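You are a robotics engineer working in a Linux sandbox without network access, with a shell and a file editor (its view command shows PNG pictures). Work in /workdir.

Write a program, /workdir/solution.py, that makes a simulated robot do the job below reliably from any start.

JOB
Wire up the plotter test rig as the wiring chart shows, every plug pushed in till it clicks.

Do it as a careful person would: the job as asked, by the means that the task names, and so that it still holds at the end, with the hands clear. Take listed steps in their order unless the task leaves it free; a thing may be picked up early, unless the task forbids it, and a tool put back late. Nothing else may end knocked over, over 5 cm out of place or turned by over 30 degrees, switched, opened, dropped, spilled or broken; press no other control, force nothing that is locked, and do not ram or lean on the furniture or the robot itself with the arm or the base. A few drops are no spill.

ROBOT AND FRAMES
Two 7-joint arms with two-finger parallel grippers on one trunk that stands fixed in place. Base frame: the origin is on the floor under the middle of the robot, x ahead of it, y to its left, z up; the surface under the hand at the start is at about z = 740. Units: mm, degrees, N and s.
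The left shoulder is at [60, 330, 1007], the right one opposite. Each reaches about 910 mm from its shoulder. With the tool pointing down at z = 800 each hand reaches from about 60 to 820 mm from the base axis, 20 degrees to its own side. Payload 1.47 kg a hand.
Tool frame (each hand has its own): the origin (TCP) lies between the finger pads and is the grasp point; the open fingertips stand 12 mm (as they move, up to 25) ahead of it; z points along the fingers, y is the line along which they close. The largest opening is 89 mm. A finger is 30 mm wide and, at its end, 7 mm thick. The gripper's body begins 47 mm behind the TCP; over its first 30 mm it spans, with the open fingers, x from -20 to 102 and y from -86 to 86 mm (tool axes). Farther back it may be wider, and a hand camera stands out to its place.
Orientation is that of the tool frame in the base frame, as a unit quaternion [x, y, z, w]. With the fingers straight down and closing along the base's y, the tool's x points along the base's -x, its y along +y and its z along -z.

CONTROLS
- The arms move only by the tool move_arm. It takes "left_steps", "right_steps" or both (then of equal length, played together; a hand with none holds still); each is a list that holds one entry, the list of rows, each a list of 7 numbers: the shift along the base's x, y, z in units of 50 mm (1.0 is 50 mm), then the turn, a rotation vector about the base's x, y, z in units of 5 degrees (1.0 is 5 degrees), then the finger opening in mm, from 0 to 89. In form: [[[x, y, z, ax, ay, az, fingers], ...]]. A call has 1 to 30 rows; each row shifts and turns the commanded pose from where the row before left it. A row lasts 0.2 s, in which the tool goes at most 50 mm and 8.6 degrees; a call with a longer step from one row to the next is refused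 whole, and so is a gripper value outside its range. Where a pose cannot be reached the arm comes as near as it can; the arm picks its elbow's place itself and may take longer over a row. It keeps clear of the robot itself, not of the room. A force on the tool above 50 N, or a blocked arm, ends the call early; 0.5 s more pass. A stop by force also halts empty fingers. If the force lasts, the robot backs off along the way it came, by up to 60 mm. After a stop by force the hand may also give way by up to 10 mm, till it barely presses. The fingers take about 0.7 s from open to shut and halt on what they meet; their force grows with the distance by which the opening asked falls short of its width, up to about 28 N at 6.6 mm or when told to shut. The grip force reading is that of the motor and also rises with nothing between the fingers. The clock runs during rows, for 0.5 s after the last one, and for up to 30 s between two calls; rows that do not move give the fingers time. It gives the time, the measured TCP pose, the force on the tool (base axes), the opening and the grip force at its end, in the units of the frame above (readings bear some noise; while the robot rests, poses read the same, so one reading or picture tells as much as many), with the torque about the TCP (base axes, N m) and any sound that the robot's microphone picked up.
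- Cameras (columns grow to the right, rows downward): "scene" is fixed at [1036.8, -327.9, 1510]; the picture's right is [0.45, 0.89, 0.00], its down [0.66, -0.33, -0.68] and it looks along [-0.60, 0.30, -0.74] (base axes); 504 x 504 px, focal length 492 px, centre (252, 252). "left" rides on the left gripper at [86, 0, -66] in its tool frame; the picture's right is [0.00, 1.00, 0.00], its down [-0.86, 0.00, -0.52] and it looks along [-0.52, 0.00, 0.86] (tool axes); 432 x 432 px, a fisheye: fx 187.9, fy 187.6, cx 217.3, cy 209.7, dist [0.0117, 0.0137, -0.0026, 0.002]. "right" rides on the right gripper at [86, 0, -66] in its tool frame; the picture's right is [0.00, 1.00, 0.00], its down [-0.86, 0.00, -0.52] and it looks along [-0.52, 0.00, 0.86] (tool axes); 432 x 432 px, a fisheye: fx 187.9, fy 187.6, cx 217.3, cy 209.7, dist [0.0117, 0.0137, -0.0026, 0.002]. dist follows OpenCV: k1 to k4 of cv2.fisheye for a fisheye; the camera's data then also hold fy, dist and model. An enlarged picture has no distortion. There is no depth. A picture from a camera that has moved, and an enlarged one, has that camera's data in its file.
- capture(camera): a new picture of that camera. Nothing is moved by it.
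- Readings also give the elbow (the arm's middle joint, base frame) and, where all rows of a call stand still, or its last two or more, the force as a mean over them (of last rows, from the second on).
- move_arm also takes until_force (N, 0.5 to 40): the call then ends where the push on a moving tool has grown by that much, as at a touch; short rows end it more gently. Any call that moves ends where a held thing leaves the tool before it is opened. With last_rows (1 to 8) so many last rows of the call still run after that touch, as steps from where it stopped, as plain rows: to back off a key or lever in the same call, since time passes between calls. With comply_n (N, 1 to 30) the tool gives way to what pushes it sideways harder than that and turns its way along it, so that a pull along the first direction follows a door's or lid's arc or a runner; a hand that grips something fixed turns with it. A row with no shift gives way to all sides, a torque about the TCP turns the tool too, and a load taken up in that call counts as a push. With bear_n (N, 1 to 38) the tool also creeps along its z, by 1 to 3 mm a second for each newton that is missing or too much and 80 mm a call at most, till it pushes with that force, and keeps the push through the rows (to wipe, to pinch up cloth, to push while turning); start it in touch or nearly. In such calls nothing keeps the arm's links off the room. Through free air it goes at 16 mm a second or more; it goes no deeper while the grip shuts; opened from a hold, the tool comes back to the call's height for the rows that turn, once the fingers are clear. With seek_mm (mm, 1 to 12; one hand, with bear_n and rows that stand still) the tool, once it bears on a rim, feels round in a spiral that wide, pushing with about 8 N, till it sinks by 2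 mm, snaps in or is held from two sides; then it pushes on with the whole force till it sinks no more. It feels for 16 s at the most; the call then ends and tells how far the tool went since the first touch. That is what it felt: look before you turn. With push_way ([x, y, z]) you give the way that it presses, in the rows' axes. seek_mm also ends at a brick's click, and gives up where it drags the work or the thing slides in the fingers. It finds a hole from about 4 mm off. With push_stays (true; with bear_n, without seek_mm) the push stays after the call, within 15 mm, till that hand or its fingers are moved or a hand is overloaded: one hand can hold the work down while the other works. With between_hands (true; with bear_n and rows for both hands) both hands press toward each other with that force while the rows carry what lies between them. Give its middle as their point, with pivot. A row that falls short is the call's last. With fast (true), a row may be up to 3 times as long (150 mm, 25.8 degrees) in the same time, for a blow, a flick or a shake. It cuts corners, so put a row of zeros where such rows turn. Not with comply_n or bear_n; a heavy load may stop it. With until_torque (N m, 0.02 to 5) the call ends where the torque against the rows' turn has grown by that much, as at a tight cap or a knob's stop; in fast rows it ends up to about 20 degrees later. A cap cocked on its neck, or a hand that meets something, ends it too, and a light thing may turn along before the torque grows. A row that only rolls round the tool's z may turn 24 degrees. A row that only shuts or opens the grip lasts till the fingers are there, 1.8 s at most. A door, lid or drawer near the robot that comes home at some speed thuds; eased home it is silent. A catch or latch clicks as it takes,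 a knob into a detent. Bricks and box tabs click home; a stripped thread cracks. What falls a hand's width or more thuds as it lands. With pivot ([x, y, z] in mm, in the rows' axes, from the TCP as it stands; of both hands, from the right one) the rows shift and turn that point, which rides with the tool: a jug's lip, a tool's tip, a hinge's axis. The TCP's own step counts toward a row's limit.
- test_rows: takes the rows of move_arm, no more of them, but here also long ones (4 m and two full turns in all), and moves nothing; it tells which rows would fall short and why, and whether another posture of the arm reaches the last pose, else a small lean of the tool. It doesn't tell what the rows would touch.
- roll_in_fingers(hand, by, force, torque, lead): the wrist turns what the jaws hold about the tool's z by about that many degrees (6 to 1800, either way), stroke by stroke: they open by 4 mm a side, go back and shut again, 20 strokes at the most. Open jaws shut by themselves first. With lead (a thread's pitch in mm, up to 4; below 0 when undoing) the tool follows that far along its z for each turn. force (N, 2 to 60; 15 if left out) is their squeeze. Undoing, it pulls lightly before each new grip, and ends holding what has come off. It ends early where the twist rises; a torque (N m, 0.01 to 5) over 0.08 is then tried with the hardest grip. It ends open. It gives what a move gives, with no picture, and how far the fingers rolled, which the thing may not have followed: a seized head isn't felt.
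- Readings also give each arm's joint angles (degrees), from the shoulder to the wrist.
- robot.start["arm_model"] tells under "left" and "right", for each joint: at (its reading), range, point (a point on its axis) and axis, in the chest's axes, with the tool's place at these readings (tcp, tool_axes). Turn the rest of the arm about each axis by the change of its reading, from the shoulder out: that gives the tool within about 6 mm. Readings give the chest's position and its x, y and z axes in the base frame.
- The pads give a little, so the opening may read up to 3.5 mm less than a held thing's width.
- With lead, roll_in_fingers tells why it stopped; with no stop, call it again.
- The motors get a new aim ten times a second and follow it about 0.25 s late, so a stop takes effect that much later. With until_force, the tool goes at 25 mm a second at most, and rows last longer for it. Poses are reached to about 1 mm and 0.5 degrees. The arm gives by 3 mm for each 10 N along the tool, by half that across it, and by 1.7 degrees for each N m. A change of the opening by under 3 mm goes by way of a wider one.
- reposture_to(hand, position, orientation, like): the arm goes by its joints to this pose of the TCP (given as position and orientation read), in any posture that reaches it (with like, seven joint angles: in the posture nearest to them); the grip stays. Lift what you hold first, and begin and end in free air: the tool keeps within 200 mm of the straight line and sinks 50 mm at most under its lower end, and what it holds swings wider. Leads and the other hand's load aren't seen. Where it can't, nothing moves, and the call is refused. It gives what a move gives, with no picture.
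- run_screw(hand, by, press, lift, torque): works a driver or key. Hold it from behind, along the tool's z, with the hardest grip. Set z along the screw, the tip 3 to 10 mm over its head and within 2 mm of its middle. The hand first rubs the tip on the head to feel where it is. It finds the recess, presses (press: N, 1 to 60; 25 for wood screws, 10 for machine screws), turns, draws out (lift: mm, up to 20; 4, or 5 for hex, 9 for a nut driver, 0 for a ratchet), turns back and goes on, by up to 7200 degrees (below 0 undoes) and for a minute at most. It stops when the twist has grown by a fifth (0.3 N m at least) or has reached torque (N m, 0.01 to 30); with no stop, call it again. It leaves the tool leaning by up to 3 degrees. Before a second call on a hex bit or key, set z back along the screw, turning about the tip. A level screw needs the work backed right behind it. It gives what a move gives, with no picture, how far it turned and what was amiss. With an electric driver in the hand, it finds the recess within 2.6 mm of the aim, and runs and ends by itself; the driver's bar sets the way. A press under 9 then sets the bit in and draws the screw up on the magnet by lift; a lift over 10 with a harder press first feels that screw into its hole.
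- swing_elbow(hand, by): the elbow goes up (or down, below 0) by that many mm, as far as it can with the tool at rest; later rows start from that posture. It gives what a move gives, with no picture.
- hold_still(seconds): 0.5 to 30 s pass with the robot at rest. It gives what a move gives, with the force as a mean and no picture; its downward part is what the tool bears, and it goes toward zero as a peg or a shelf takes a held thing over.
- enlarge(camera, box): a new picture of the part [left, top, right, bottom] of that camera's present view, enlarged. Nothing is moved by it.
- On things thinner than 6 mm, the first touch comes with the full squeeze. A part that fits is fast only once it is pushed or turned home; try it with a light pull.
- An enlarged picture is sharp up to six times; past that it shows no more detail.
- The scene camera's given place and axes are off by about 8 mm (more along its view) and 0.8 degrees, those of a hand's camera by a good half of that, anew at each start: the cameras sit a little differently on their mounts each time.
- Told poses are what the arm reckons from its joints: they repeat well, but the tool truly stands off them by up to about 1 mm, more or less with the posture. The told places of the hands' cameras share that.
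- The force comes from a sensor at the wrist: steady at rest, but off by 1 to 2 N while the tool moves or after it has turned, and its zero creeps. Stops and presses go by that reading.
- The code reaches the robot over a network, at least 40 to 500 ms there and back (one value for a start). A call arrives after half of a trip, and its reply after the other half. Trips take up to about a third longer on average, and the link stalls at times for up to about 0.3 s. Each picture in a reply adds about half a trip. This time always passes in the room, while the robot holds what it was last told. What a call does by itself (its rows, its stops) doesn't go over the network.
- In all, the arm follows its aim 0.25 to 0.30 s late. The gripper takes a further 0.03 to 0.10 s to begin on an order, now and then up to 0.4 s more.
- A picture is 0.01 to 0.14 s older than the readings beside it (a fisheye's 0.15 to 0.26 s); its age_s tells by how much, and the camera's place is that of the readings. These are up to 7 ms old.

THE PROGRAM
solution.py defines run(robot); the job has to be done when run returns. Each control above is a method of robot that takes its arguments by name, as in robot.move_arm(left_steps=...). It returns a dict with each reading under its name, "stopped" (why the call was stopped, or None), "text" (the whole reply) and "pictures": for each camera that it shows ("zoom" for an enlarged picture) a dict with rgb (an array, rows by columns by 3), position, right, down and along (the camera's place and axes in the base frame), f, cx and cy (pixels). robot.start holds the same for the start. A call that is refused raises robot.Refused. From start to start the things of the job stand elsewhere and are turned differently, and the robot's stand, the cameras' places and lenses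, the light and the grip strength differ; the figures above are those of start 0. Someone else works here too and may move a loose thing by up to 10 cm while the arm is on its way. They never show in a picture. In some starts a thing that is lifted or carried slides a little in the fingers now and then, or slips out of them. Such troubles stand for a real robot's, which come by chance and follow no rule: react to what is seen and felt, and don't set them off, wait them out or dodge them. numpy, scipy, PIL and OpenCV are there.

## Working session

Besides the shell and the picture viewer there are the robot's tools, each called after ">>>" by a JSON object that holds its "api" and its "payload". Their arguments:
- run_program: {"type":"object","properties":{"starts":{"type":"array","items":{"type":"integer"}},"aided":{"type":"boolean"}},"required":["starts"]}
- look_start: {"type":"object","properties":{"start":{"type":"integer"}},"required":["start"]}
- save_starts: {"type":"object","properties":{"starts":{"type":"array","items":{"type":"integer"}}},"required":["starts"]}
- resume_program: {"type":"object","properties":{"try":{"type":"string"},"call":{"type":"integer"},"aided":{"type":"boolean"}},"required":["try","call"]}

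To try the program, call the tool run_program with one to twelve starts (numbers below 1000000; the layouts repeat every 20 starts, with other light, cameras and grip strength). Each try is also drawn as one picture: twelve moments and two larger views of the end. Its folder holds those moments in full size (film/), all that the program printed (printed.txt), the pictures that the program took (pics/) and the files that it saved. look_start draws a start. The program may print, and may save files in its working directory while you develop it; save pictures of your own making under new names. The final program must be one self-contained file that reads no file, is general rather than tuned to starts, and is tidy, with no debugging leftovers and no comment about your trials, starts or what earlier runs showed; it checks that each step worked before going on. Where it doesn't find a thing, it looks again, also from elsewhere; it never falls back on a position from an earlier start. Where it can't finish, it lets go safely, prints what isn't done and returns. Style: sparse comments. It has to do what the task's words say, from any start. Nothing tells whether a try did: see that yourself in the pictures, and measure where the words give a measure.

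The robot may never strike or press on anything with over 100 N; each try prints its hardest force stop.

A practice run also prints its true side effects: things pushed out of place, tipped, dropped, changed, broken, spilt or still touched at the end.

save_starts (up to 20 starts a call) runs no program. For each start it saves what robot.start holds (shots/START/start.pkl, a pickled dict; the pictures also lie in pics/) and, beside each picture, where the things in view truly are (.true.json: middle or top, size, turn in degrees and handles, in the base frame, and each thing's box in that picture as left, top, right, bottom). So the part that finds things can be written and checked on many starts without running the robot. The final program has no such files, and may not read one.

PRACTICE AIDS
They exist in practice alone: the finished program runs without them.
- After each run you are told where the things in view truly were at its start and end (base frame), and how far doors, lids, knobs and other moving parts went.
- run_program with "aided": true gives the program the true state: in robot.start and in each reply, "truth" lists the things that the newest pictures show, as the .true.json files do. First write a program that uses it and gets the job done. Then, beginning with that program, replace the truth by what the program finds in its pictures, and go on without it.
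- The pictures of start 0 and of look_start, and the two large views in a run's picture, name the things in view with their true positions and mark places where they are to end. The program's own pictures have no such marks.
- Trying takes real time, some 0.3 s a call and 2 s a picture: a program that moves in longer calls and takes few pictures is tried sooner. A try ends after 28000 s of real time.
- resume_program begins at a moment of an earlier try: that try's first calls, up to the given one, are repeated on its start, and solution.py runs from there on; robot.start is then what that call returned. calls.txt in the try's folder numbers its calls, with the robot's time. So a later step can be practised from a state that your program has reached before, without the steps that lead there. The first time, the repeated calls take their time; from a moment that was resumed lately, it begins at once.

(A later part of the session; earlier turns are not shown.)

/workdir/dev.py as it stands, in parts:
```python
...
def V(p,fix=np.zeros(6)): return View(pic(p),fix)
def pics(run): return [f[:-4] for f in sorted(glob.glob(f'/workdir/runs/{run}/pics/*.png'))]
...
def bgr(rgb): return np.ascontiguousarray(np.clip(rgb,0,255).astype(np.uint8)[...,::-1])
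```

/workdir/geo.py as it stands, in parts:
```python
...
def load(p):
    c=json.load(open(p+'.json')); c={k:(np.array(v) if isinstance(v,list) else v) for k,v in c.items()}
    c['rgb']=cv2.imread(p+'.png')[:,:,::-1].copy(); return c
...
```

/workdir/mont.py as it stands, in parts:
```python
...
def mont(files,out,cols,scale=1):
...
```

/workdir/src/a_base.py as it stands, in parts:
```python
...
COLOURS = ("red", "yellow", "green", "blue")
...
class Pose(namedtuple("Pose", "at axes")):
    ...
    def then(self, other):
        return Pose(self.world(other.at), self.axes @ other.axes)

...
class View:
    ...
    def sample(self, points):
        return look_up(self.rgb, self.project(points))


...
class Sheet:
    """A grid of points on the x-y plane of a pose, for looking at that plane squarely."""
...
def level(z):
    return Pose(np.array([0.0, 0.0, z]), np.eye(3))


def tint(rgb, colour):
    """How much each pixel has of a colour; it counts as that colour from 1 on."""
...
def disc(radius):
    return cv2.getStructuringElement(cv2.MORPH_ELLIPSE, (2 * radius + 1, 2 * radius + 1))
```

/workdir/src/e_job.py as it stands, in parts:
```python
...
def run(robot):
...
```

```bash
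cd /workdir && cat src/e_job.py
```

```text
# ---------------------------------------------------------------- grips

Grip = namedtuple("Grip", "arm tool opening hold")
SEATED = Pose(np.array([0.0, -BODY_END - 0.5, SOCKET_Z]), np.eye(3))
CARRY_Z, STANDOFF = TABLE_Z + 75.0, 31.0
SIDE_POINTS = lattice([0], np.linspace(-12, 12, 9), np.linspace(-5.5, 5.5, 6))


def hold_of(ahead, deep, tilt=0.0, roll=0.0, yaw=0.0):
    """The pose in the tool frame of a plug that is ahead of the fingers' middle by so much."""
    return Pose(np.array([-ahead, 0.0, deep]), attitude(yaw, tilt, roll).T)


def tool_for(plug, hold):
    return plug.then(hold.inverse())


def pad_share(hold):
    """The share of the plug's side that lies on the pads."""
    x, _, z = hold.world(SIDE_POINTS).T
    return np.mean((np.abs(x) < FINGER_HALF - 0.5) & (z < FINGERTIP - 1))


def table_grip(arm, plug, floor, ahead, tilt, roll, askew, slack, flip=0.0):
    """A grip on a lying plug with the lowest fingertip floor above the table."""
    axes = attitude(heading(plug.axes[:, 1]) + askew + flip, tilt, roll)
    opening = PLUG_WIDTH + 2 * slack + 32 * np.sin(np.radians(abs(askew)))
    tips = lattice([ahead - FINGER_HALF, ahead + FINGER_HALF], [-opening / 2 - 7, opening / 2 + 7], [FINGERTIP])
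    deep = (floor - PLUG_HEIGHT / 2 - (tips @ axes[2]).min()) / -axes[2, 2]
    middle = np.array([*plug.at[:2], LYING_Z])
    return Grip(arm, Pose(middle - axes @ [-ahead, 0, deep], axes), opening, hold_of(ahead, deep, tilt, 0, flip))


def by_cost(options, ideal, weights):
    return options[np.argsort(np.abs(options - ideal) @ weights, kind="stable")]


# ahead, tilt, roll, askew, slack
PLUGGING_GRIPS = by_cost(lattice([8, 11, 14], [-5, 0, 5, 10, 15, 20], [-4, 0, 4, 8], [-20, -10, 0, 10, 20], [3, 6]),
                         [11, 0, 0, 0, 6], [1, 0.4, 1.5, 0.5, 1.2])
# the same and flip
SHIFTING_GRIPS = by_cost(lattice([-12, -6, 0, 6, 12, 17], range(-50, 41, 10), [0], [-24, -12, 0, 12, 24], [3, 7], [0, 180]),
                         [0, 0, 0, 0, 7, 0], [0.4, 0.3, 0, 0.5, 1.2, 0.01])


# ---------------------------------------------------------------- the job

LOOKOUTS = [(480, 0, 1080), (450, 150, 1130), (450, -130, 1080), (570, 20, 1130)]
SURVEY_ANGLES = [(0, 25, 0), (35, 20, 0), (0, 10, -20), (0, -5, 0), (0, 10, 30), (-35, 20, 0)]
RIGHT_PARK = np.array([350.0, -400.0, 1050.0])


class Job:
    def __init__(self, robot):
        self.robot = robot
        self.left, self.right = Arm(robot, "left"), Arm(robot, "right")
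        self.rig = None
        self.xs = CONTROLLER_X
        self.wanted = {}
        self.seated = set()
        self.lying = {colour: [] for colour in COLOURS}
        self.table_view = None

    # ------------------------------------------------------------ where things are

    def seat(self, socket, back=0.0):
        """The pose of a plug that is home in the socket, or that much short of it."""
        return self.rig.then(SEATED.moved([self.xs[socket], -back, 0]))

    def obstacles(self, lying=False, but=None):
        boxes = [(self.rig, (-295, -8, -20), (295, 100, 9)), (self.rig, (-83, 0, 0), (83, 80, 78)),
                 (self.rig, (-75, 10, 0), (75, 70, 88)),
                 (chart_plane(self.rig), (-290, 0, -20), (290, 310, 10))]
        for x in self.xs[4:]:
            boxes += [(self.rig, (x - 30, 0, 0), (x + 30, 80, 67)), (self.rig, (x - 26, 9, 0), (x + 26, 70, 131))]
        plugs = [self.seat(socket) for socket in self.seated]
        if lying:
            plugs += [plug for found in self.lying.values() for plug in found]
        for plug in plugs:
            if but is None or length(plug.at - but.at) > 11:
                boxes += [(plug, (-8, -BODY_END, -6.5), (8, BODY_END, 6.5)),
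                          (plug, (-4.5, BOOT_END - 4, -4), (4.5, NOSE_END, 4))]
        return Obstacles(boxes)

    def travel(self, arm, goal, least_z=0.0, stride=35.0, within=None):
        """Go to the goal by the lowest way that keeps the hand off the rig."""
        obstacles, start, opening = self.obstacles(), arm.pose, max(arm.opening, arm.gap)
        needed = min(10, *(obstacles.room(end, opening) - 1 for end in (start, goal)))
        for z in np.maximum([0, 860, 900, 940, 990, 1060], least_z):
            way = [end.moved(max(z - end.at[2], 0) * UP) for end in (start, goal)] + [goal]
            way = way[bool(start.at[2] >= z):3 - bool(goal.at[2] >= z)]
            if all(obstacles.room(pose, opening) > needed for pose in arm.path(way, 15)):
                return arm.move(*way, stride=stride, within=within)
        raise Trouble("there is no free way for the hand")

    def lookout(self, x=0.0):
        """The pose from which the left camera looks straight down on the leads."""
        return self.rig.then(Pose(np.array([x, -30.0, 230.0]), attitude(0, -31)))

    def face_corners(self, left, right):
        return self.rig.world(lattice([left, right], [0], [SOCKET_Z - 20, SOCKET_Z + 35]))

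    def view_from(self, x, angles):
        axes = self.rig.axes @ attitude(*angles)
        self.travel(self.left, self.left.viewpoint(front_of(self.rig, x).at, axes, 220))

    # ------------------------------------------------------------ survey

    def find_rig(self):
        for place in LOOKOUTS:
            self.left.move(Pose(np.array(place, float), attitude()))
            self.rig = find_board(self.left.capture())
            if self.rig is not None:
                self.travel(self.left, self.lookout())
                self.rig = find_board(self.left.capture()) or self.rig
                return
        raise Trouble("the rig was not found")

    def measure_rig(self):
        """Find the controller's sockets from all sides, which also shows how the camera sits."""
        sightings = []
        for angles in SURVEY_ANGLES:
            self.view_from(0, angles)
            view = self.left.look_at(self.face_corners(-95, 95))
            sightings += [(view, i, uv) for i, uv in find_controller_sockets(view, self.rig).items()]
            if len(sightings) >= 4:
                self.rig, self.left.fix, miss = adjust(self.rig, sightings)
        if len(sightings) < 12 or miss > 1:
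            raise Trouble("the controller's sockets were not found")

    def read_rig(self):
        """Find the devices' sockets; gives the labels of all eight sockets."""
        numbers, devices = {}, {}
        for x, angles in ((0, (0, 25, 0)), (-90, (15, 20, 0)), (90, (-25, 20, 0)), (0, (0, 12, 0))):
            self.view_from(x, angles)
            if len(numbers) < 4:
                view = self.left.look_at(self.face_corners(-95, 95))
                labels = {i: socket_label(view, self.rig, at, True) for i, at in enumerate(CONTROLLER_X)}
                numbers.update({i: label for i, label in labels.items() if label is not None})
            for side in (-1, 1):
                if x * side >= 0 and len(devices) < 4:
                    view = self.left.look_at(self.face_corners(100 * side, 290 * side))
                    for at in find_device_sockets(view, self.rig):
                        label = socket_label(view, self.rig, at, False)
                        if label is not None and all(abs(at - other) > 30 for other in devices):
                            devices[at] = label
            if len(numbers) == 4 and len(devices) == 4:
                self.xs = np.concatenate([CONTROLLER_X, sorted(devices)])
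                return [numbers[i] for i in range(4)], [devices[at] for at in sorted(devices)]
        raise Trouble("not all sockets and their labels were found")

    def read_chart(self, numbers, names):
        corners = chart_plane(self.rig).world(lattice([-260, 0, 260], [60, 280], [0]))
        for x, y, tilt in ((0, 60, 20), (-60, 20, 25), (30, 0, 25), (-20, 90, 15)):
            self.travel(self.left, self.rig.then(Pose(np.array([x - 20, y, 360.0]), attitude(0, tilt))))
            rows = chart_rows(self.left.look_at(corners), self.rig)
            if len(rows) == 4:
                starts = pair_off([ends[0] for ends in rows.values()], numbers)
                finishes = pair_off([ends[1] for ends in rows.values()], names)
                if starts and finishes:
                    for colour, start, finish in zip(rows, starts, finishes):
                        self.wanted[int(start)] = self.wanted[4 + int(finish)] = colour
                    return
        raise Trouble("the chart could not be read")

    def survey(self):
        self.right.move(Pose(RIGHT_PARK, self.right.pose.axes))
        for last in (False, False, True):
            try:
                self.find_rig()
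                self.measure_rig()
                return self.read_chart(*self.read_rig())
            except Trouble:
                if last:
                    raise
                self.left.move(self.left.pose.moved((1080 - self.left.pose.at[2]) * UP))

    # ------------------------------------------------------------ finding and picking a plug

    def loose_count(self, colour):
        return sum(c == colour and socket not in self.seated for socket, c in self.wanted.items())

    def plugs_in(self, view, colour):
        x, y = self.rig.at[:2]
        found = lying_plugs(view, colour, (x - 370, x + 380), (y - 370, y + 30))
        seated = [view.project(self.seat(socket).at) for socket in self.seated if self.wanted[socket] == colour]
        return [(score, plug) for score, plug in found
                if (self.rig.local(plug.at)[1] < -12 or abs(self.rig.local(plug.at)[0]) > 295)
                and all(length(view.project(plug.at) - uv) * length(plug.at - view.pose.at) > 9 * view.focal[0]
                        for uv in seated)]

    def close_look(self, arm, colour, guess, size=45):
        """The lying plug nearest to the guess in an enlarged picture, or None, and that picture."""
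        view = arm.look_at(guess.at + lattice([-size, size], [-size, size], [0]))
        x, y = guess.at[:2]
        found = [plug for _, plug in lying_plugs(view, colour, (x - 40, x + 40), (y - 40, y + 40))]
        starts = sorted(found, key=lambda plug: length(plug.at - guess.at))[:1] + [guess]
        fits = [fit_plug(view, colour, Pose(np.array([*start.at[:2], TABLE_Z + z]),
                                            turn([0, 0, heading(start.axes[:, 1])]) @ turn([0, roll, 0])),
                         [6, 6, 1.5, 8, 8, 15])
                for start in starts for z, roll in ((PLUG_HEIGHT / 2, 0), (PLUG_WIDTH / 2, 90))]
        plug, support = max(fits, key=lambda fit: fit[1])
        return plug if support > 0.55 else None, view

    def find_plugs(self, colour):
        """Look over the table for all loose plugs; those of this colour are checked closely."""
        self.left.opening = 60.0
        for x in (0, -170, 120):
            self.travel(self.left, self.lookout(x), 880)
            view = self.table_view = self.left.capture()
            for other in COLOURS:
                count = self.loose_count(other)
                found = self.plugs_in(view, other) if count else []
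                self.lying[other] = [plug for score, plug in found[:count] if score > 0.8]
                if other == colour:
                    self.lying[colour] = []
                    for _, guess in found[:4]:
                        if len(self.lying[colour]) < count:
                            plug, _ = self.close_look(self.left, colour, guess)
                            if plug and all(length(plug.at - p.at) > 11 for p in self.lying[colour]):
                                self.lying[colour].append(plug)
            if self.lying[colour]:
                return self.lying[colour]
        raise Trouble(f"no loose {colour} plug was found")

    def fits_socket(self, hold, socket, spare=0.0):
        """Whether the left hand can bring a plug that it holds so into the socket."""
        tools = [tool_for(self.seat(socket, back), hold) for back in (0, STANDOFF)]
        obstacles = self.obstacles(but=self.seat(socket))
        return all(self.left.spare(tool) > spare and obstacles.room(tool, 26) > 2 for tool in tools)

    def first_free(self, grips, plug):
        obstacles = self.obstacles(True, plug)
        for grip in grips:
            if grip.arm.spare(grip.tool) > 0 and pad_share(grip.hold) > 0.22 and all(
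                    obstacles.room(grip.tool.moved(-up * grip.tool.axes[:, 2]), grip.opening) > 2
                    for up in (0, 15, 30, 50)):
                yield grip

    def plugging_grip(self, plug, socket, floor):
        grips = (table_grip(self.left, plug, floor, *option) for option in PLUGGING_GRIPS)
        return next((grip for grip in self.first_free(grips, plug) if self.fits_socket(grip.hold, socket)), None)

    def shifting_grip(self, plug, floor):
        grips = (table_grip(arm, plug, floor, *option)
                 for option in SHIFTING_GRIPS for arm in (self.left, self.right))
        above_table = (grip for grip in grips if grip.arm.spare(grip.tool) > 0
                       and grip.tool.world(hand_points(grip.opening))[:, 2].min() > TABLE_Z + floor - 0.1)
        return next(self.first_free(above_table, plug), None)

    def hover(self, grip):
        if grip.arm is self.right:
            self.travel(self.left, Pose(np.array([380.0, 200.0, 1100.0]), attitude()))
        grip.arm.opening = 40.0
        above = grip.tool.moved(-70 * grip.tool.axes[:, 2])
        self.travel(grip.arm, above, min(above.at[2], 860))

    def close_on(self, grip, width):
        arm = grip.arm
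        arm.opening = grip.opening
        arm.move(*(grip.tool.moved(-up * grip.tool.axes[:, 2]) for up in (60, 20)), stride=20, within=0.8)
        if arm.feel(grip.tool) > 4.5:
            raise Trouble("the fingers came down on something")
        arm.set_fingers(0.0)
        if abs(arm.gap - width) > 1.2:
            raise Trouble(f"the fingers closed to {arm.gap:.0f} mm, not {width:.0f}")

    def lift(self, arm, hold):
        """Draw the plug back from under whatever lies on its nose, and up."""
        plug = arm.pose.then(hold)
        back = arm.pose.moved(-18 * plug.axes[:, 1] + 8 * UP)
        if arm.spare(back) < 0:
            back = arm.pose.moved(8 * UP)
        arm.move(back, back.moved(15 * UP), stride=8)

    def pick(self, colour, socket, toward):
        """Take up a loose plug of that colour with the left hand; gives its pose in the hand."""
        plugs = sorted(self.find_plugs(colour), key=lambda plug: -toward * plug.at[0])
        for plug in plugs:
            grip = self.plugging_grip(plug, socket, 2.0)
            if grip:
                break
        else:
            return self.shift(colour, plugs)
        self.hover(grip)
        plug, view = self.close_look(self.left, colour, plug)
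        if plug is None:
            raise Trouble(f"the {colour} plug is no longer where it was seen")
        grip = self.plugging_grip(plug, socket, 5.0 if cable_beside(view, plug) else 2.0)
        if grip is None:
            raise Trouble(f"the {colour} plug cannot be gripped where it lies")
        self.close_on(grip, PLUG_WIDTH)
        self.lift(self.left, grip.hold)
        return grip.hold

    def shift(self, colour, plugs):
        """Move a plug to where the left hand can take it squarely."""
        for plug in plugs:
            grip = self.shifting_grip(plug, 1.5)
            if grip:
                self.hover(grip)
                self.close_on(grip, PLUG_WIDTH)
                self.lift(grip.arm, grip.hold)
                self.lay_down(grip.arm, colour, grip.hold)
                self.let_go(grip.arm)
                return None
        raise Trouble(f"no {colour} plug can be gripped where it lies")

    def lay_down(self, arm, colour, hold):
        """Set the held plug down on a bare part of the table that both arms reach well."""
        here = self.rig.local(arm.pose.then(hold).at)
        places = lattice(range(-220, 221, 15), range(-190, -84, 15), [PLUG_HEIGHT / 2])
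        around = lattice(range(-30, 31, 3), range(-33, 28, 3), [-3])
        rgb = self.table_view.sample(self.rig.world(places[:, None] + around))
        clutter = sum((tint(rgb, other) > 1).mean(1) * (0.3 if other == colour else 1) for other in COLOURS)
        for place in places[np.argsort(clutter * 3000 + length(places - here))]:
            plug = self.rig.then(Pose(place, np.eye(3)))
            tool = tool_for(plug, hold)
            if arm.spare(tool) > 5 and self.left.spare(tool_for(plug, hold_of(11, 20))) > 15:
                self.travel(arm, tool.moved(22 * UP), tool.at[2] + 35, 20)
                arm.feel(tool.moved(-6 * UP), 4.0)
                return
        raise Trouble("there is no place to set the plug down")

    def let_go(self, arm, opening=28.0):
        """Open the fingers and draw them back; the right hand goes out of the way."""
        arm.set_fingers(max(opening, arm.gap))
        arm.move(arm.pose.moved(-45 * arm.pose.axes[:, 2]), stride=15)
        if arm is self.right:
            self.travel(arm, Pose(RIGHT_PARK, attitude(arm.angles(arm.pose.axes)[0])), 900)

    # ------------------------------------------------------------ plugging in

    def measure_hold(self, view, colour, hold):
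        """The pose in the left hand of the plug that was last known to be held so."""
        tool = self.left.pose
        cornerwise = self.left.gap > PLUG_WIDTH + 1.5
        doubt = [3, 5, 5, 10, 8 if cornerwise else 1, 1.5]
        best = (None, 0.0)
        for along, pitch in lattice([0, -4, 4, -8, 8, -12], [0, -12, 12, -25, 25]):
            fit = fit_plug(view, colour, tool.then(hold), doubt, True, [0, along, 0, pitch, 0, 0])
            best = max(best, fit, key=lambda item: item[1])
            if best[1] > 0.85:
                break
        if best[1] < 0.6:
            raise Trouble(f"the {colour} plug is not seen between the fingers")
        return tool.inverse().then(best[0])

    def line_up(self, colour, socket, hold):
        """Look at plug and socket together; gives the hold and the plug's pose when home."""
        for _ in range(3):
            self.left.move(tool_for(self.seat(socket, STANDOFF), hold), stride=15)
            front = front_of(self.rig, self.xs[socket])
            view = self.left.look_at(np.vstack([self.left.pose.then(hold).world(SIGNS * [14, 30, 10]),
                                                front.world(SIGNS * [14, 12, 0])]))
            before, hold = hold, self.measure_hold(view, colour, hold)
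            if pad_share(hold) < 0.15 or not self.fits_socket(hold, socket, -6):
                raise Slipped(hold)
            if length(hold.at - before.at) < 4 and length(turn_vector(hold.axes @ before.axes.T)) < 5:
                break
        seen = find_socket(view, front, socket < 4, 4)
        return hold, self.seat(socket).moved(0 if seen is None else seen - front.at)

    def push_home(self):
        """Push the held plug in, feeling for the hole; tells whether it clicked."""
        self.left.sounds = ""
        self.left.play(np.zeros((3, 6)), bear_n=15, seek_mm=4, push_way=self.rig.axes[:, 1].tolist())
        return self.left.sounds.rfind("snap") > self.left.sounds.rfind("pop")

    def plug_in(self, colour, socket, hold):
        """Carry the held plug to the socket and push it in till it clicks."""
        standoff = tool_for(self.seat(socket, STANDOFF), hold)
        self.travel(self.left, standoff, standoff.at[2] + 30, 20)
        for _ in range(3):
            hold, home = self.line_up(colour, socket, hold)
            near = home.moved(-(NOSE_END - BODY_END + 3) * home.axes[:, 1])
            self.left.move(tool_for(near, hold), stride=10, within=0.6)
            if self.push_home():
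                self.seated.add(socket)
                return
            self.left.move(self.left.pose.moved(-20 * home.axes[:, 1]), stride=5)
        raise Slipped(hold)

    def far_hold(self, socket):
        """The least slanted corner grip with which the left hand reaches the socket."""
        holds = [hold_of(10, 16, tilt, roll) for roll in range(31, 48, 2) for tilt in (8, 3, 14)]
        hold = next((hold for hold in holds if self.fits_socket(hold, socket, 4)), None)
        if hold is None:
            raise Trouble("a socket is out of reach")
        return hold

    def retake(self, socket, hold):
        """Grip the plug in the socket anew, across its corners, and draw it out."""
        grip = Grip(self.left, tool_for(self.seat(socket), hold), 32.0, hold)
        self.left.opening = grip.opening
        self.travel(self.left, grip.tool.moved(-60 * grip.tool.axes[:, 2]))
        self.close_on(grip, 20.2)
        self.seated.discard(socket)
        self.left.move(self.left.pose.moved(-STANDOFF * self.rig.axes[:, 1]), stride=4)

    def partner(self, socket):
        return next(s for s, colour in self.wanted.items() if colour == self.wanted[socket] and s != socket)

    def is_far(self, socket):
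        return self.left.spare(tool_for(self.seat(socket, STANDOFF), hold_of(11, 19, 5))) < 4

    def connect(self, socket):
        """Bring a plug into the socket. To a far one it goes by way of the lead's own socket
        on the controller, which holds it while the hand takes a slanted grip."""
        colour, other = self.wanted[socket], self.partner(socket)
        first = other if self.is_far(socket) else socket
        if first not in self.seated:
            hold = self.pick(colour, first, np.sign(self.xs[socket] - self.xs[other]))
            if hold is None:
                return
            self.plug_in(colour, first, hold)
            self.let_go(self.left)
        if first != socket:
            hold = self.far_hold(socket)
            self.retake(first, hold)
            self.plug_in(colour, socket, hold)
            self.let_go(self.left, 32.0)

    def recover(self, colour, hold=None):
        for arm in (self.left, self.right):
            if arm.opening == 0 and arm.gap > 3 and arm.pose.at[2] > TABLE_Z + 38:
                self.lay_down(arm, colour, hold or hold_of(11, 19))
            if arm.pose.at[2] < 860:
                self.let_go(arm)

    def order(self):
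        """Far sockets come first, while there is room for the slanted hand at the controller."""
        devices = sorted(range(4, 8), key=lambda s: (not self.is_far(s), -self.xs[s]))
        return [socket for device in devices for socket in (device, self.partner(device))]

    def wire(self):
        for _ in range(24):
            waiting = [socket for socket in self.order() if socket not in self.seated]
            if not waiting:
                return
            try:
                self.connect(waiting[0])
            except Trouble as trouble:
                print(f"Trying again: {trouble}.")
                self.recover(self.wanted[waiting[0]], getattr(trouble, "hold", None))


class Slipped(Trouble):
    def __init__(self, hold):
        super().__init__("the plug does not go in as it is held")
        self.hold = hold


def cable_beside(view, plug):
    rgb = view.sample(plug.world(lattice([*range(-23, -10), *range(11, 24)], range(-28, 8), [-4])[None]))
    return sum((tint(rgb, colour) > 1.3).sum() for colour in COLOURS) > 15


def run(robot):
    job = Job(robot)
    try:
        job.survey()
        job.wire()
        job.travel(job.left, job.lookout(), 900)
    except (Trouble, robot.Refused) as trouble:
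        print(f"Stopped: {trouble}.")
    print("done", sorted(job.seated))
```

```bash
cd /workdir && cat debug.py build.sh lg.sh ov.py dev.py; ls; ls runs
```

```text
# ---- development only
import time as _time, traceback as _tb, builtins as _b, pickle as _pk
np.set_printoptions(precision=1, suppress=True, linewidth=200)
_LOG = []
_N = [0]
def _log(*a):
    _LOG.append(" ".join(str(x) for x in a))
def _fmt(x):
    if isinstance(x, Pose):
        return f"P({x.at} {turn_vector(x.axes)})"
    if isinstance(x, Grip):
        return f"G({x.arm.side} {x.tool.at} {x.arm.angles(x.tool.axes)} o{x.opening:.0f} h{x.hold.at} sp{x.arm.spare(x.tool):.0f})"
    if isinstance(x, Arm): return x.side
    if isinstance(x, View): return "V"
    if isinstance(x, (list, tuple)): return "[" + ", ".join(_fmt(i) for i in x) + "]"
    if isinstance(x, np.ndarray) and x.size > 12: return "A"
    if isinstance(x, float): return f"{x:.2f}"
    return str(x)
_D = [0]
def _wrap(cls, name):
    f = getattr(cls, name, None)
    if f is None: return
    def g(self, *a, **k):
        _log("  " * _D[0] + f">{name}", _fmt(a))
        _D[0] += 1
        try:
            r = f(self, *a, **k)
        except Exception as e:
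            _log("  " * _D[0] + f"!{name}", e)
            raise
        finally:
            _D[0] -= 1
        if r is not None: _log("  " * _D[0] + f"<{name}", _fmt(r))
        return r
    setattr(cls, name, g)
for _n in [n for n in vars(Job) if callable(getattr(Job, n)) and not n.startswith("_") and n not in
           "seat obstacles travel lookout face_corners view_from loose_count fits_socket first_free partner is_far order read_chart read_rig plugs_in clutter raised free_grips".split()]:
    _wrap(Job, _n)
_fit = fit_plug
def fit_plug(*a, **k):
    r = _fit(*a, **k)
    if _LOG and _LOG[-1].lstrip().startswith("fits"): _LOG[-1] += f" {r[1]:.2f}"
    else: _log("  " * _D[0] + f"fits {r[1]:.2f}")
    return r
class _Robot:
    def __init__(s, r): s._r = r; s.start = r.start; s.Refused = r.Refused
    def __getattr__(s, n):
        def g(**k):
            _N[0] += 1
            r = getattr(s._r, n)(**k)
            if n == "move_arm":
                h = "left" if "left_steps" in k else "right"
                rows = k[h + "_steps"][0]
                if len(rows) > 1 or any(rows[0][:6]) or r["stopped"] or r.get("heard") or abs(r[h + "_finger_gap"] - rows[0][6]) > 2:
                    _log("  " * _D[0] + f"#{_N[0]} t{r['clock']:.0f} {h[0]} n{len(rows)}", r[h + "_position"], "F", r[h + "_contact_force"], "g", r[h + "_finger_gap"],
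                         [x for x in k if not x.endswith("steps")] or "", (r["stopped"] or "")[:150], r.get("heard") or "", r.get(f"the {h} tool went since the first touch") or "",
                         "el", [round(v) for v in r[h + "_elbow"]])
            else:
                _log("  " * _D[0] + f"#{_N[0]} {n}")
            return r
        return g
_init = Job.__init__
_J = []
def _i(self, robot):
    _init(self, robot); _J.append(self)
Job.__init__ = _i
_run = run
def run(robot):
    try:
        _run(_Robot(robot))
    except Exception:
        print(_tb.format_exc()[-900:])
    j = _J[0]
    _log("rig", _fmt(j.rig), j.xs, j.left.fix.round(2).tolist(), j.wanted)
    open("log.txt", "w").write("\n".join(_LOG) + "\n")
    _pk.dump(dict(rig=j.rig and tuple(j.rig), xs=j.xs, fix=j.left.fix, wanted=j.wanted), open("state.pkl", "wb"))
#!/bin/sh
cd /workdir
if [ "$1" = final ]; then cat src/*.py > solution.py; else cat src/*.py debug.py $2 > solution.py; fi
python3 -c "import solution" && wc -l solution.py
#!/bin/sh
# condensed log
grep -v "close_look\|fits \|>plugging_grip\|>measure_hold\|enlarge\|capture\|>push_home\|>find_plugs\|>line_up\|>hover\|>let_go\|>lift\|>close_on\|<pick\|!pick\|!connect\|>far_hold" runs/$1/log.txt | sed -e 's/stopped in row [0-9]* ([a-z]* hand): //; s/; the commanded pose is now the measured one//; s/ el \[.*//; s/\[.bear_n.*push_way.\]//; s/it sank and bears again, or is held from two sides/SANK/; s/  */ /g' | cut -c1-200
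from dev import *
import sys,pickle
def state(run):
    s=pickle.load(open(f'runs/{run}/state.pkl','rb')); return Pose(*s['rig']),s['fix'],s
def overviews(run,skip=2):
    rig,fix,_=state(run); out=[]; last=None
    for p in [p for p in pics(run) if p.endswith('left')][1+skip:]:
        v=V(p,fix); sh=Sheet(rig.then(level(5)),(-340,340),(-290,30),1.1)
        im=bgr(v.sample(sh.points))
        if last is not None and (np.abs(cv2.blur(im,(3,3)).astype(int)-last).max(-1)>45).sum()<60: continue
        last=cv2.blur(im,(3,3)).astype(int)
        cv2.putText(im,run[4:]+' '+p.split('/')[-1][:-5],(4,285),0,.5,(255,255,255),1); out.append(im)
    return out
if __name__=='__main__':
    mont([im for r in sys.argv[1:] for im in overviews(r)],'v/a.png',3,1)
import json,glob,cv2,numpy as np,os
exec(''.join(open(f).read() for f in sorted(glob.glob('/workdir/src/*.py'))))
np.set_printoptions(precision=2,suppress=True,linewidth=200)
def pic(p):
    c=json.load(open(p+'.json')); c['rgb']=cv2.imread(p+'.png')[:,:,::-1].copy(); return c
def V(p,fix=np.zeros(6)): return View(pic(p),fix)
def pics(run): return [f[:-4] for f in sorted(glob.glob(f'/workdir/runs/{run}/pics/*.png'))]
def save(name,rgb): cv2.imwrite('/workdir/v/'+name,np.clip(rgb,0,255).astype(np.uint8)[...,::-1])
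from mont import mont
def bgr(rgb): return np.ascontiguousarray(np.clip(rgb,0,255).astype(np.uint8)[...,::-1])
build.sh
col.py
debug.py
dev.py
e1.py
e2.py
e3.py
e4.py
e5.py
e6.py
e7.py
geo.py
lg.sh
mont.py
ov.py
pics
reach.py
rigs.pkl
runs
shots
solution.py
src
start0
t1.py
t2.py
t3.py
t4.py
t5.py
t6.py
v
xlib.py
002_start0
003_start0
004_start0
005_start0
006_start0
007_start0
008_start0
009_start0
009_start1
009_start17
009_start18
009_start5
009_start9
010_start0
010_start1
```

View /workdir/start0/pics/000_scene.png

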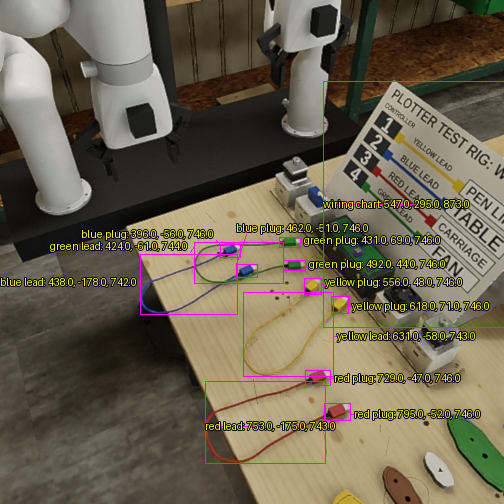

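```bash
cd /workdir && ./lg.sh 010_start1 | sed -n 1,140p; ls runs/010_start1 runs/010_start1/pics | head -40; cat mont.py; cat t5.py | head -40
```

```text
>survey []
 #1 t3 r n10 [350.2, -399.2, 1049.4] F [0.0, -0.5, -0.2] g 89.0 
 >find_rig []
 #2 t6 l n12 [481.4, 0.8, 1080.1] F [0.0, -0.2, -0.1] g 89.0 
 #5 t8 l n5 [537.5, 82.9, 970.3] F [0.2, -0.4, -0.1] g 89.0 
 >measure_rig []
 #8 t12 l n8 [539.1, 54.6, 902.5] F [0.0, -0.6, 0.0] g 89.0 
 #11 t14 l n5 [566.1, 82.5, 904.8] F [-0.2, -0.8, 0.0] g 89.0 
 #14 t18 l n9 [588.5, 89.8, 905.2] F [-0.3, -0.5, 0.2] g 89.0 
 #17 t20 l n5 [543.7, 126.1, 914.7] F [0.0, -0.5, -0.1] g 89.0 
 #20 t23 l n6 [477.5, 91.2, 893.0] F [0.1, -0.1, -0.2] g 89.0 
 #23 t27 l n10 [517.2, 76.9, 906.4] F [0.1, -0.2, -0.1] g 89.0 
 #26 t30 l n6 [544.0, 57.6, 901.9] F [-0.1, -0.5, 0.1] g 89.0 
 #33 t35 l n7 [524.8, 174.4, 1100.6] F [0.0, -0.5, 0.2] g 89.0 
>wire []
 >connect [7]
 >pick [blue, 1, 1.00]
 #36 t38 l n7 [545.8, 84.5, 970.0] F [0.1, -0.2, 0.1] g 60.2 
 <find_plugs [P([327.2 20.5 747.7] [ 2.7 73.3 -1.5]), P([261.1 21.5 747.7] [ 1.8 -1.3 -2.7])]
 <plugging_grip G(left [326.7 9.5 766.7] [-2.7 0. -0. ] o28 h[-11. 0. 20.2] sp299)
 #43 t44 l n8 [326.5, 10.2, 835.8] F [0.0, -0.2, -0.1] g 40.0 
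 <plugging_grip G(left [327.3 9.6 766.7] [-1.9 0. -0. ] o28 h[-11. 0. 20.2] sp299)
 #46 t47 l n3 [327.0, 9.5, 787.2] F [0.0, -0.6, 0.2] g 28.2 
 #47 t48 l n5 [327.6, 9.6, 766.4] F [0.1, 0.0, 0.0] g 28.2 ['until_force'] 
 #48 t50 l n1 [327.6, 9.7, 766.5] F [0.1, 0.2, 0.2] g 16.0 
 #49 t51 l n5 [327.0, -8.4, 789.7] F [-0.1, 0.0, -0.4] g 16.0 
 >plug_in [blue, 1, P([-11. 0. 20.2] [ 127.3 -127.3 0. ])]
 #50 t55 l n15 [525.3, 58.9, 799.3] F [0.2, -0.3, 0.0] g 16.0 
 #51 t56 l n1 [525.0, 58.4, 799.3] F [0.0, -0.1, -0.3] g 16.0 
 #52 t56 l n1 [525.0, 58.4, 799.4] F [0.0, 0.0, -0.3] g 16.0 
 <measure_hold P([-10.6 -0.3 18.4] [ 127.4 -126.7 -0.8])
 <line_up [P([-10.6 -0.3 18.4] [ 127.4 -126.7 -0.8]), P([525.1 100.9 779.1] [0. 0. 0.1])]
 #54 t58 l n2 [524.8, 77.5, 797.3] F [0.1, -0.1, -0.2] g 16.0 
 #55 t58 l n1 [524.5, 78.7, 797.4] F [0.1, -0.1, -0.3] g 16.0 
 #56 t59 l n1 [525.0, 78.0, 797.3] F [-0.1, 0.0, -0.5] g 16.0 
 #57 t63 l n3 [524.6, 90.9, 798.3] F [0.1, -1.5, 0.1] g 16.0 SANK snap [-0.3, 6.9, 0.8]
 <push_home True
 #59 t65 l n4 [523.8, 92.2, 843.0] F [-0.1, -0.3, -0.2] g 28.2 
 <far_hold P([-10. 0. 16.] [ 108.9 -104.7 22.2])
 >retake [1, P([-10. 0. 16.] [ 108.9 -104.7 22.2])]
 #60 t67 l n6 [487.7, 80.3, 843.1] F [-0.1, 0.2, -0.1] g 32.0 
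 #61 t68 l n4 [507.4, 85.7, 808.5] F [0.1, 0.2, 0.0] g 32.0 
 #62 t70 l n5 [517.8, 88.7, 791.2] F [0.0, 0.0, 0.0] g 32.0 ['until_force'] 
 #63 t71 l n1 [517.3, 88.2, 790.9] F [-1.6, -1.9, 0.1] g 20.5 
 #64 t73 l n8 [517.7, 58.2, 791.3] F [-0.2, -0.2, -0.1] g 20.5 pop 
 >plug_in [blue, 7, P([-10. 0. 16.] [ 108.9 -104.7 22.2])]
 #65 t77 l n17 [772.8, 57.9, 791.3] F [-0.2, -0.2, 0.0] g 20.5 
 #66 t78 l n1 [772.5, 58.0, 791.1] F [-0.2, -0.1, -0.1] g 20.5 
 #67 t79 l n1 [772.6, 57.7, 791.6] F [-0.4, 0.1, -0.1] g 20.5 
 <measure_hold P([-11.7 -0. 16.1] [ 108.7 -105.2 20.5])
 <line_up [P([-11.7 -0. 16.1] [ 108.7 -105.2 20.5]), P([779.8 101.2 778.4] [0. 0. 0.1])]
 #69 t80 l n2 [772.0, 76.2, 790.4] F [-0.4, -0.1, -0.3] g 20.5 
 #70 t81 l n1 [773.1, 74.0, 790.2] F [-0.4, 0.0, -0.2] g 20.5 
 #71 t82 l n1 [771.9, 75.6, 790.4] F [-0.3, 0.0, -0.2] g 20.5 
 #72 t82 l n1 [773.1, 74.5, 790.8] F [-0.2, -0.1, -0.2] g 20.5 
 #73 t86 l n3 [771.8, 88.3, 791.5] F [0.4, -1.4, -0.6] g 20.5 SANK snap [-0.6, 6.7, 0.8]
 <push_home True
 #75 t88 l n4 [748.5, 83.9, 830.1] F [-0.3, -0.1, -0.1] g 31.7 
 >connect [1]
 >pick [blue, 1, -1.00]
 #76 t92 l n11 [545.8, 84.5, 969.8] F [-0.1, 0.1, -0.1] g 59.5 
 <find_plugs [P([371.6 -0.6 746.3] [-2.5 -5.4 85.6])]
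 >shift [blue, [P([371.6 -0.6 746.3] [-2.5 -5.4 85.6])]]
 >shifting_grip [P([371.6 -0.6 746.3] [-2.5 -5.4 85.6]), 1.50]
 <shifting_grip G(left [365.6 -0.2 766.2] [85.6 0. -0. ] o30 h[ 6. 0. 19.7] sp266)
 #81 t100 l n15 [365.6, 0.2, 836.7] F [0.1, -0.3, 0.1] g 39.7 
 #82 t101 l n3 [365.3, -0.2, 785.0] F [0.1, 0.1, 0.0] g 29.4 
 #83 t102 l n1 [365.8, 0.0, 787.5] F [-0.3, -0.3, -0.1] g 29.4 
 #84 t103 l n1 [365.8, -0.0, 786.0] F [-0.1, -0.5, 0.1] g 29.4 
 #85 t104 l n4 [364.9, 0.1, 766.2] F [-0.3, 0.2, 0.1] g 29.4 ['until_force'] 
 #86 t105 l n1 [364.8, 0.1, 766.2] F [0.0, 0.1, 0.1] g 16.3 
 #87 t107 l n5 [383.5, -1.4, 788.8] F [0.1, 0.2, -0.2] g 16.0 
 >lay_down [left, blue, P([ 6. 0. 19.7] [ 127.3 -127.3 0. ])]
 #88 t110 l n13 [324.6, 5.2, 789.0] F [0.0, 0.4, 0.0] g 16.0 pop 
 #89 t112 l n6 [325.9, 5.5, 765.5] F [0.0, 0.2, 0.4] g 16.0 ['until_force'] the force on the tool changed by as much as was asked; the commanded pose now lies on the row's line, as far along as th 
 #91 t114 l n3 [324.8, 4.8, 810.4] F [0.0, 0.0, -0.3] g 28.2 
 >connect [1]
 >pick [blue, 1, -1.00]
 #92 t117 l n10 [545.4, 83.5, 970.7] F [0.0, -0.1, 0.1] g 60.2 
 <find_plugs [P([667. 96.1 747.3] [ 12.1 25.8 -50.1])]
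 >shift [blue, [P([667. 96.1 747.3] [ 12.1 25.8 -50.1])]]
 >shifting_grip [P([667. 96.1 747.3] [ 12.1 25.8 -50.1]), 1.50]
 !shift no blue plug can be gripped where it lies
 >recover [blue, None]
 >connect [1]
 >pick [blue, 1, -1.00]
 #97 t123 l n1 [545.0, 84.4, 970.0] F [0.0, -0.1, -0.2] g 60.2 
 <find_plugs [P([666.9 96.4 747.4] [ 12.2 25.2 -50. ])]
 >shift [blue, [P([666.9 96.4 747.4] [ 12.2 25.2 -50. ])]]
 >shifting_grip [P([666.9 96.4 747.4] [ 12.2 25.2 -50. ]), 1.50]
 !shift no blue plug can be gripped where it lies
 >recover [blue, None]
 >connect [1]
 >pick [blue, 1, -1.00]
 #102 t129 l n1 [544.9, 84.4, 969.7] F [0.1, -0.2, -0.3] g 60.2 
 <find_plugs [P([667. 96.2 747.4] [ 13. 25.6 -49.8])]
 >shift [blue, [P([667. 96.2 747.4] [ 13. 25.6 -49.8])]]
 >shifting_grip [P([667. 96.2 747.4] [ 13. 25.6 -49.8]), 1.50]
 !shift no blue plug can be gripped where it lies
 >recover [blue, None]
 >connect [1]
 >pick [blue, 1, -1.00]
 #107 t135 l n1 [544.9, 84.4, 969.8] F [0.1, -0.1, -0.2] g 60.2 
 <find_plugs [P([667. 96.2 747.3] [ 13. 25.8 -49.9])]
 >shift [blue, [P([667. 96.2 747.3] [ 13. 25.8 -49.9])]]
 >shifting_grip [P([667. 96.2 747.3] [ 13. 25.8 -49.9]), 1.50]
 !shift no blue plug can be gripped where it lies
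 >recover [blue, None]
 >connect [1]
 >pick [blue, 1, -1.00]
 #112 t141 l n1 [545.7, 83.5, 971.1] F [-0.1, -0.3, -0.1] g 60.2 
 <find_plugs [P([666.9 96.2 747.3] [ 11.8 24.2 -50.2])]
 >shift [blue, [P([666.9 96.2 747.3] [ 11.8 24.2 -50.2])]]
 >shifting_grip [P([666.9 96.2 747.3] [ 11.8 24.2 -50.2]), 1.50]
 !shift no blue plug can be gripped where it lies
 >recover [blue, None]
 >connect [1]
 >pick [blue, 1, -1.00]
 #117 t147 l n1 [545.7, 85.4, 969.8] F [0.2, -0.2, -0.1] g 60.2 
 <find_plugs [P([666.9 96.2 747.1] [ 12.1 25.1 -50.2])]
 >shift [blue, [P([666.9 96.2 747.1] [ 12.1 25.1 -50.2])]]
 >shifting_grip [P([666.9 96.2 747.1] [ 12.1 25.1 -50.2]), 1.50]
 !shift no blue plug can be gripped where it lies
 >recover [blue, None]
 >connect [1]
 >pick [blue, 1, -1.00]
 #122 t152 l n1 [545.0, 84.3, 969.6] F [0.1, -0.1, -0.1] g 60.2 
 <find_plugs [P([667. 96.4 747.4] [ 13.1 25.9 -49.8])]
 >shift [blue, [P([667. 96.4 747.4] [ 13.1 25.9 -49.8])]]
 >shifting_grip [P([667. 96.4 747.4] [ 13.1 25.9 -49.8]), 1.50]
 !shift no blue plug can be gripped where it lies
 >recover [blue, None]
 >connect [1]
 >pick [blue, 1, -1.00]
 #127 t157 l n1 [545.4, 84.5, 969.9] F [0.1, 0.0, -0.3] g 60.2 
 <find_plugs [P([667.2 96.4 747.2] [ 12.6 25.8 -50. ])]
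 >shift [blue, [P([667.2 96.4 747.2] [ 12.6 25.8 -50. ])]]
 >shifting_grip [P([667.2 96.4 747.2] [ 12.6 25.8 -50. ]), 1.50]
 !shift no blue plug can be gripped where it lies
 >recover [blue, None]
runs/010_start1:
calls.txt
film
film.png
log.txt
pics
printed.txt
solution.py
state.pkl

runs/010_start1/pics:
000_left.json
000_left.png
000_right.json
000_right.png
000_scene.json
000_scene.png
005_left.json
005_left.png
008_left.json
008_left.png
012_zoom.json
012_zoom.png
015_zoom.json
015_zoom.png
019_zoom.json
019_zoom.png
022_zoom.json
022_zoom.png
026_zoom.json
026_zoom.png
029_zoom.json
029_zoom.png
033_zoom.json
033_zoom.png
035_zoom.json
035_zoom.png
037_zoom.json
037_zoom.png
041_zoom.json
import sys,cv2,numpy as np
def mont(files,out,cols,scale=1):
    ims=[cv2.imread(f) if isinstance(f,str) else f for f in files]
    h=max(i.shape[0] for i in ims);w=max(i.shape[1] for i in ims)
    rows=(len(ims)+cols-1)//cols
    M=np.zeros((rows*h,cols*w,3),np.uint8)
    for k,i in enumerate(ims):
        M[k//cols*h:k//cols*h+i.shape[0],k%cols*w:k%cols*w+i.shape[1]]=i
    if scale!=1: M=cv2.resize(M,None,fx=scale,fy=scale,interpolation=cv2.INTER_CUBIC if scale>1 else cv2.INTER_AREA)
    cv2.imwrite(out,M)
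if __name__=='__main__':
    mont(sys.argv[4:],sys.argv[1],int(sys.argv[2]),float(sys.argv[3]))
from t3 import *
def truth(s):
    T={}
    for c in ('left','right','scene'):
        for t in json.load(open(f'shots/{s}/pics/000_{c}.true.json'))['things']:
            if t['name'].endswith('plug'): T[(t['name'],tuple(t['centre']))]=t
    return list(T.values())
if __name__=='__main__':
  for s in (0,1,5,9,17,18):
    P=pics(f'009_start{s}')[3:]; rig=Pose(*rigs[s][:2]); T=truth(s)
    for idx in ((5,6),(4,)):
      t0=time.time(); out=[]
      for c in COLOURS:
        F=distinct([f for i in idx for f in lying_plugs(V(P[i],rigs[s][2]),c,(rig.at[0]-350,rig.at[0]+380),(rig.at[1]-340,rig.at[1]))])
        for sc,p in F:
            t=min([t for t in T if t['name'].startswith(c)],key=lambda t:length(p.at-t['centre']))
            out.append(f"{c[0]} {sc:.2f} {length((p.at-t['centre'])[:2]):.1f} {wrap(heading(p.axes[:,1])-t['yaw']):.0f}")
      print(s,idx,len(T),' | '.join(out),round(time.time()-t0,1))
```

```bash
cd /workdir && cat > t7.py <<'E'
from dev import *
import pickle
out=[]
for s in range(20):
    T=json.load(open(f'shots/{s}/pics/000_scene.true.json'))['things']
    ch=[t for t in T if 'chart' in t['name']][0]
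    v=V(f'shots/{s}/pics/000_scene')
    c=np.array(ch['centre'],float)
    rig=Pose(np.array([c[0]-2,c[1]-181,740.]),np.eye(3))
    sh=Sheet(rig.then(level(4)),(-340,380),(-380,30),1.8)
    im=bgr(v.sample(sh.points)); cv2.putText(im,f'{s} x{c[0]:.0f} y{c[1]-181:.0f}',(4,220),0,.5,(255,255,255),1); out.append(im)
mont(out,'v/a.png',4,1)
print([t['name'] for t in T])
E
python3 t7.py
```

```text
['yellow lead', 'yellow plug', 'yellow plug', 'blue lead', 'blue plug', 'blue plug', 'red lead', 'red plug', 'red plug', 'green lead', 'green plug', 'green plug', 'wiring chart']
```

View /workdir/v/a.png

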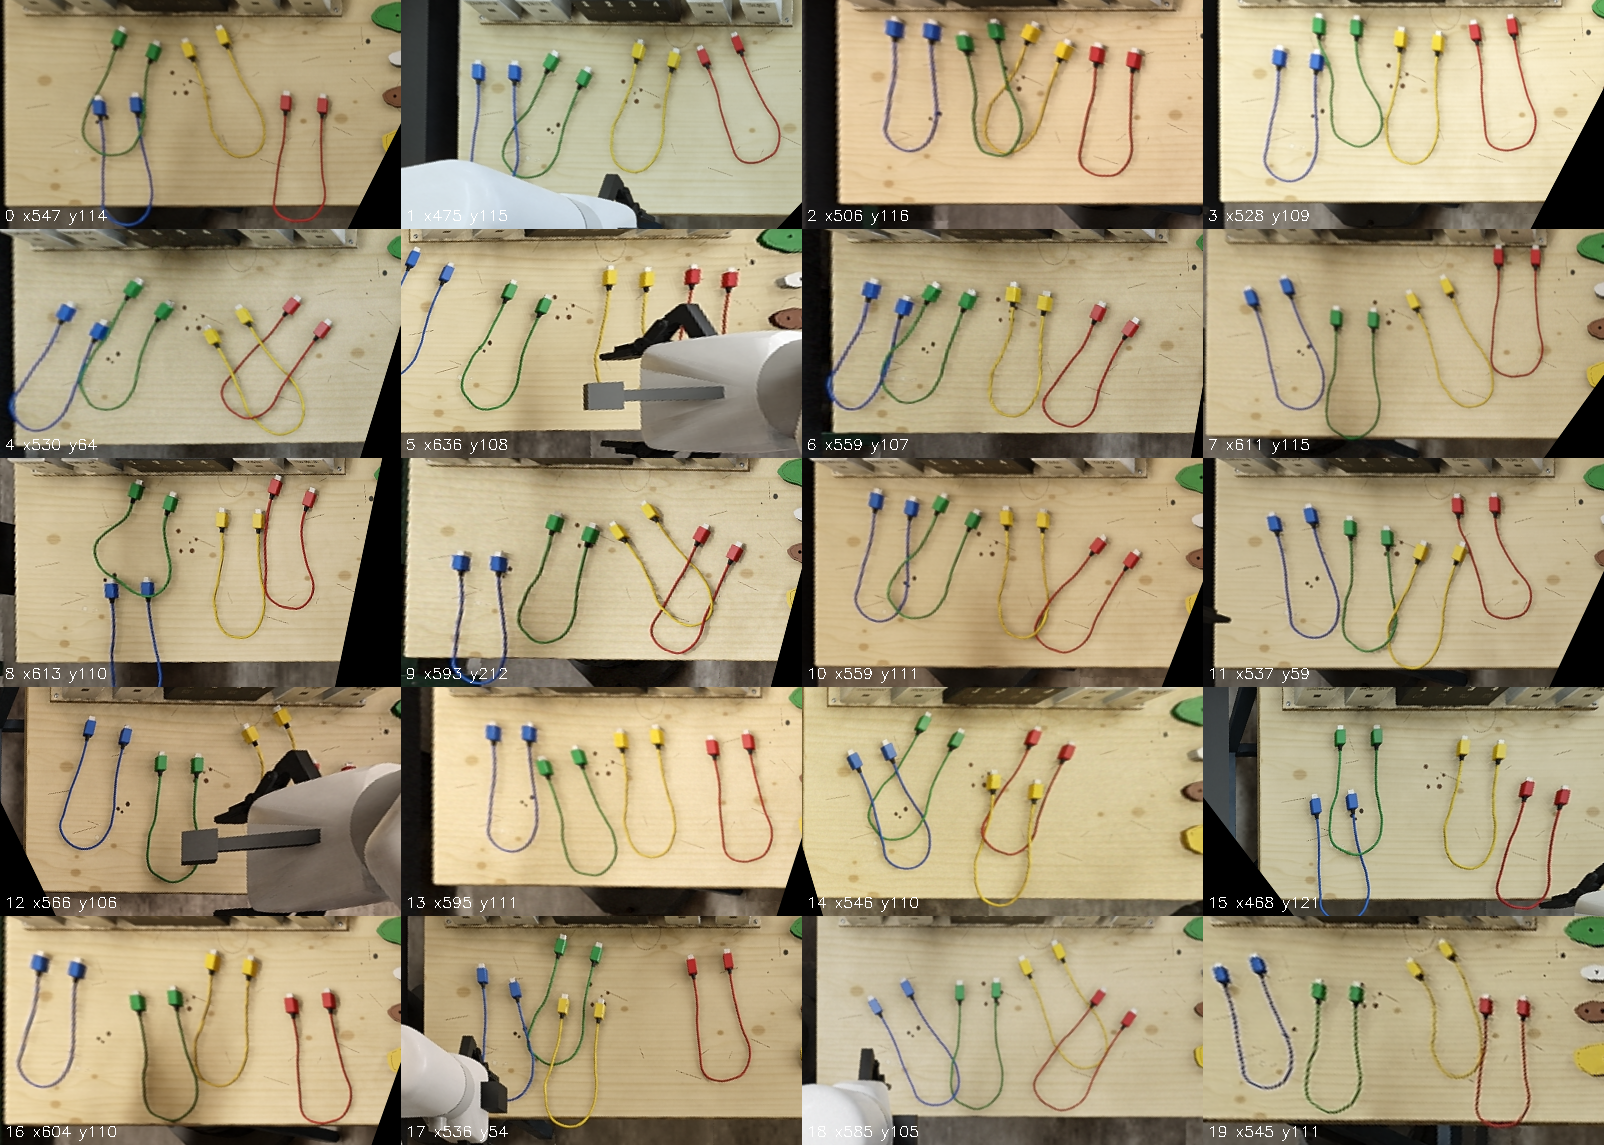

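```bash
cd /workdir && cat > ov.py <<'E'
from dev import *
import sys,pickle
def state(run):
    s=pickle.load(open(f'runs/{run}/state.pkl','rb')); return Pose(*s['rig']),s['fix'],s
def overviews(run,skip=2,step=1.3):
    rig,fix,_=state(run); out=[]; last=None
    for p in [p for p in pics(run) if p.endswith('left')][1+skip:]:
        v=V(p,fix); sh=Sheet(rig.then(level(5)),(-330,340),(-300,30),step)
        rgb=v.sample(sh.points); im=bgr(rgb)
        m=np.array([tint(rgb,c)>1.2 for c in COLOURS])[:,30:,20:-20]
        if last is not None and sum((a&~cv2.dilate(b.astype(np.uint8),disc(3)).astype(bool)).sum() for a,b in zip(m,last))<60: continue
        last=m
        cv2.putText(im,run[4:]+' '+p.split('/')[-1][:-5],(4,im.shape[0]-5),0,.5,(255,255,255),1); out.append(im)
    return out
if __name__=='__main__':
    n=int(os.environ.get('N',12)); a=int(os.environ.get('A',0))
    mont([im for r in sys.argv[1:] for im in overviews(r)[a:a+n]],'v/a.png',3,1)
E
N=6 python3 ov.py 010_start0 010_start1
```

```text
(no output)
```

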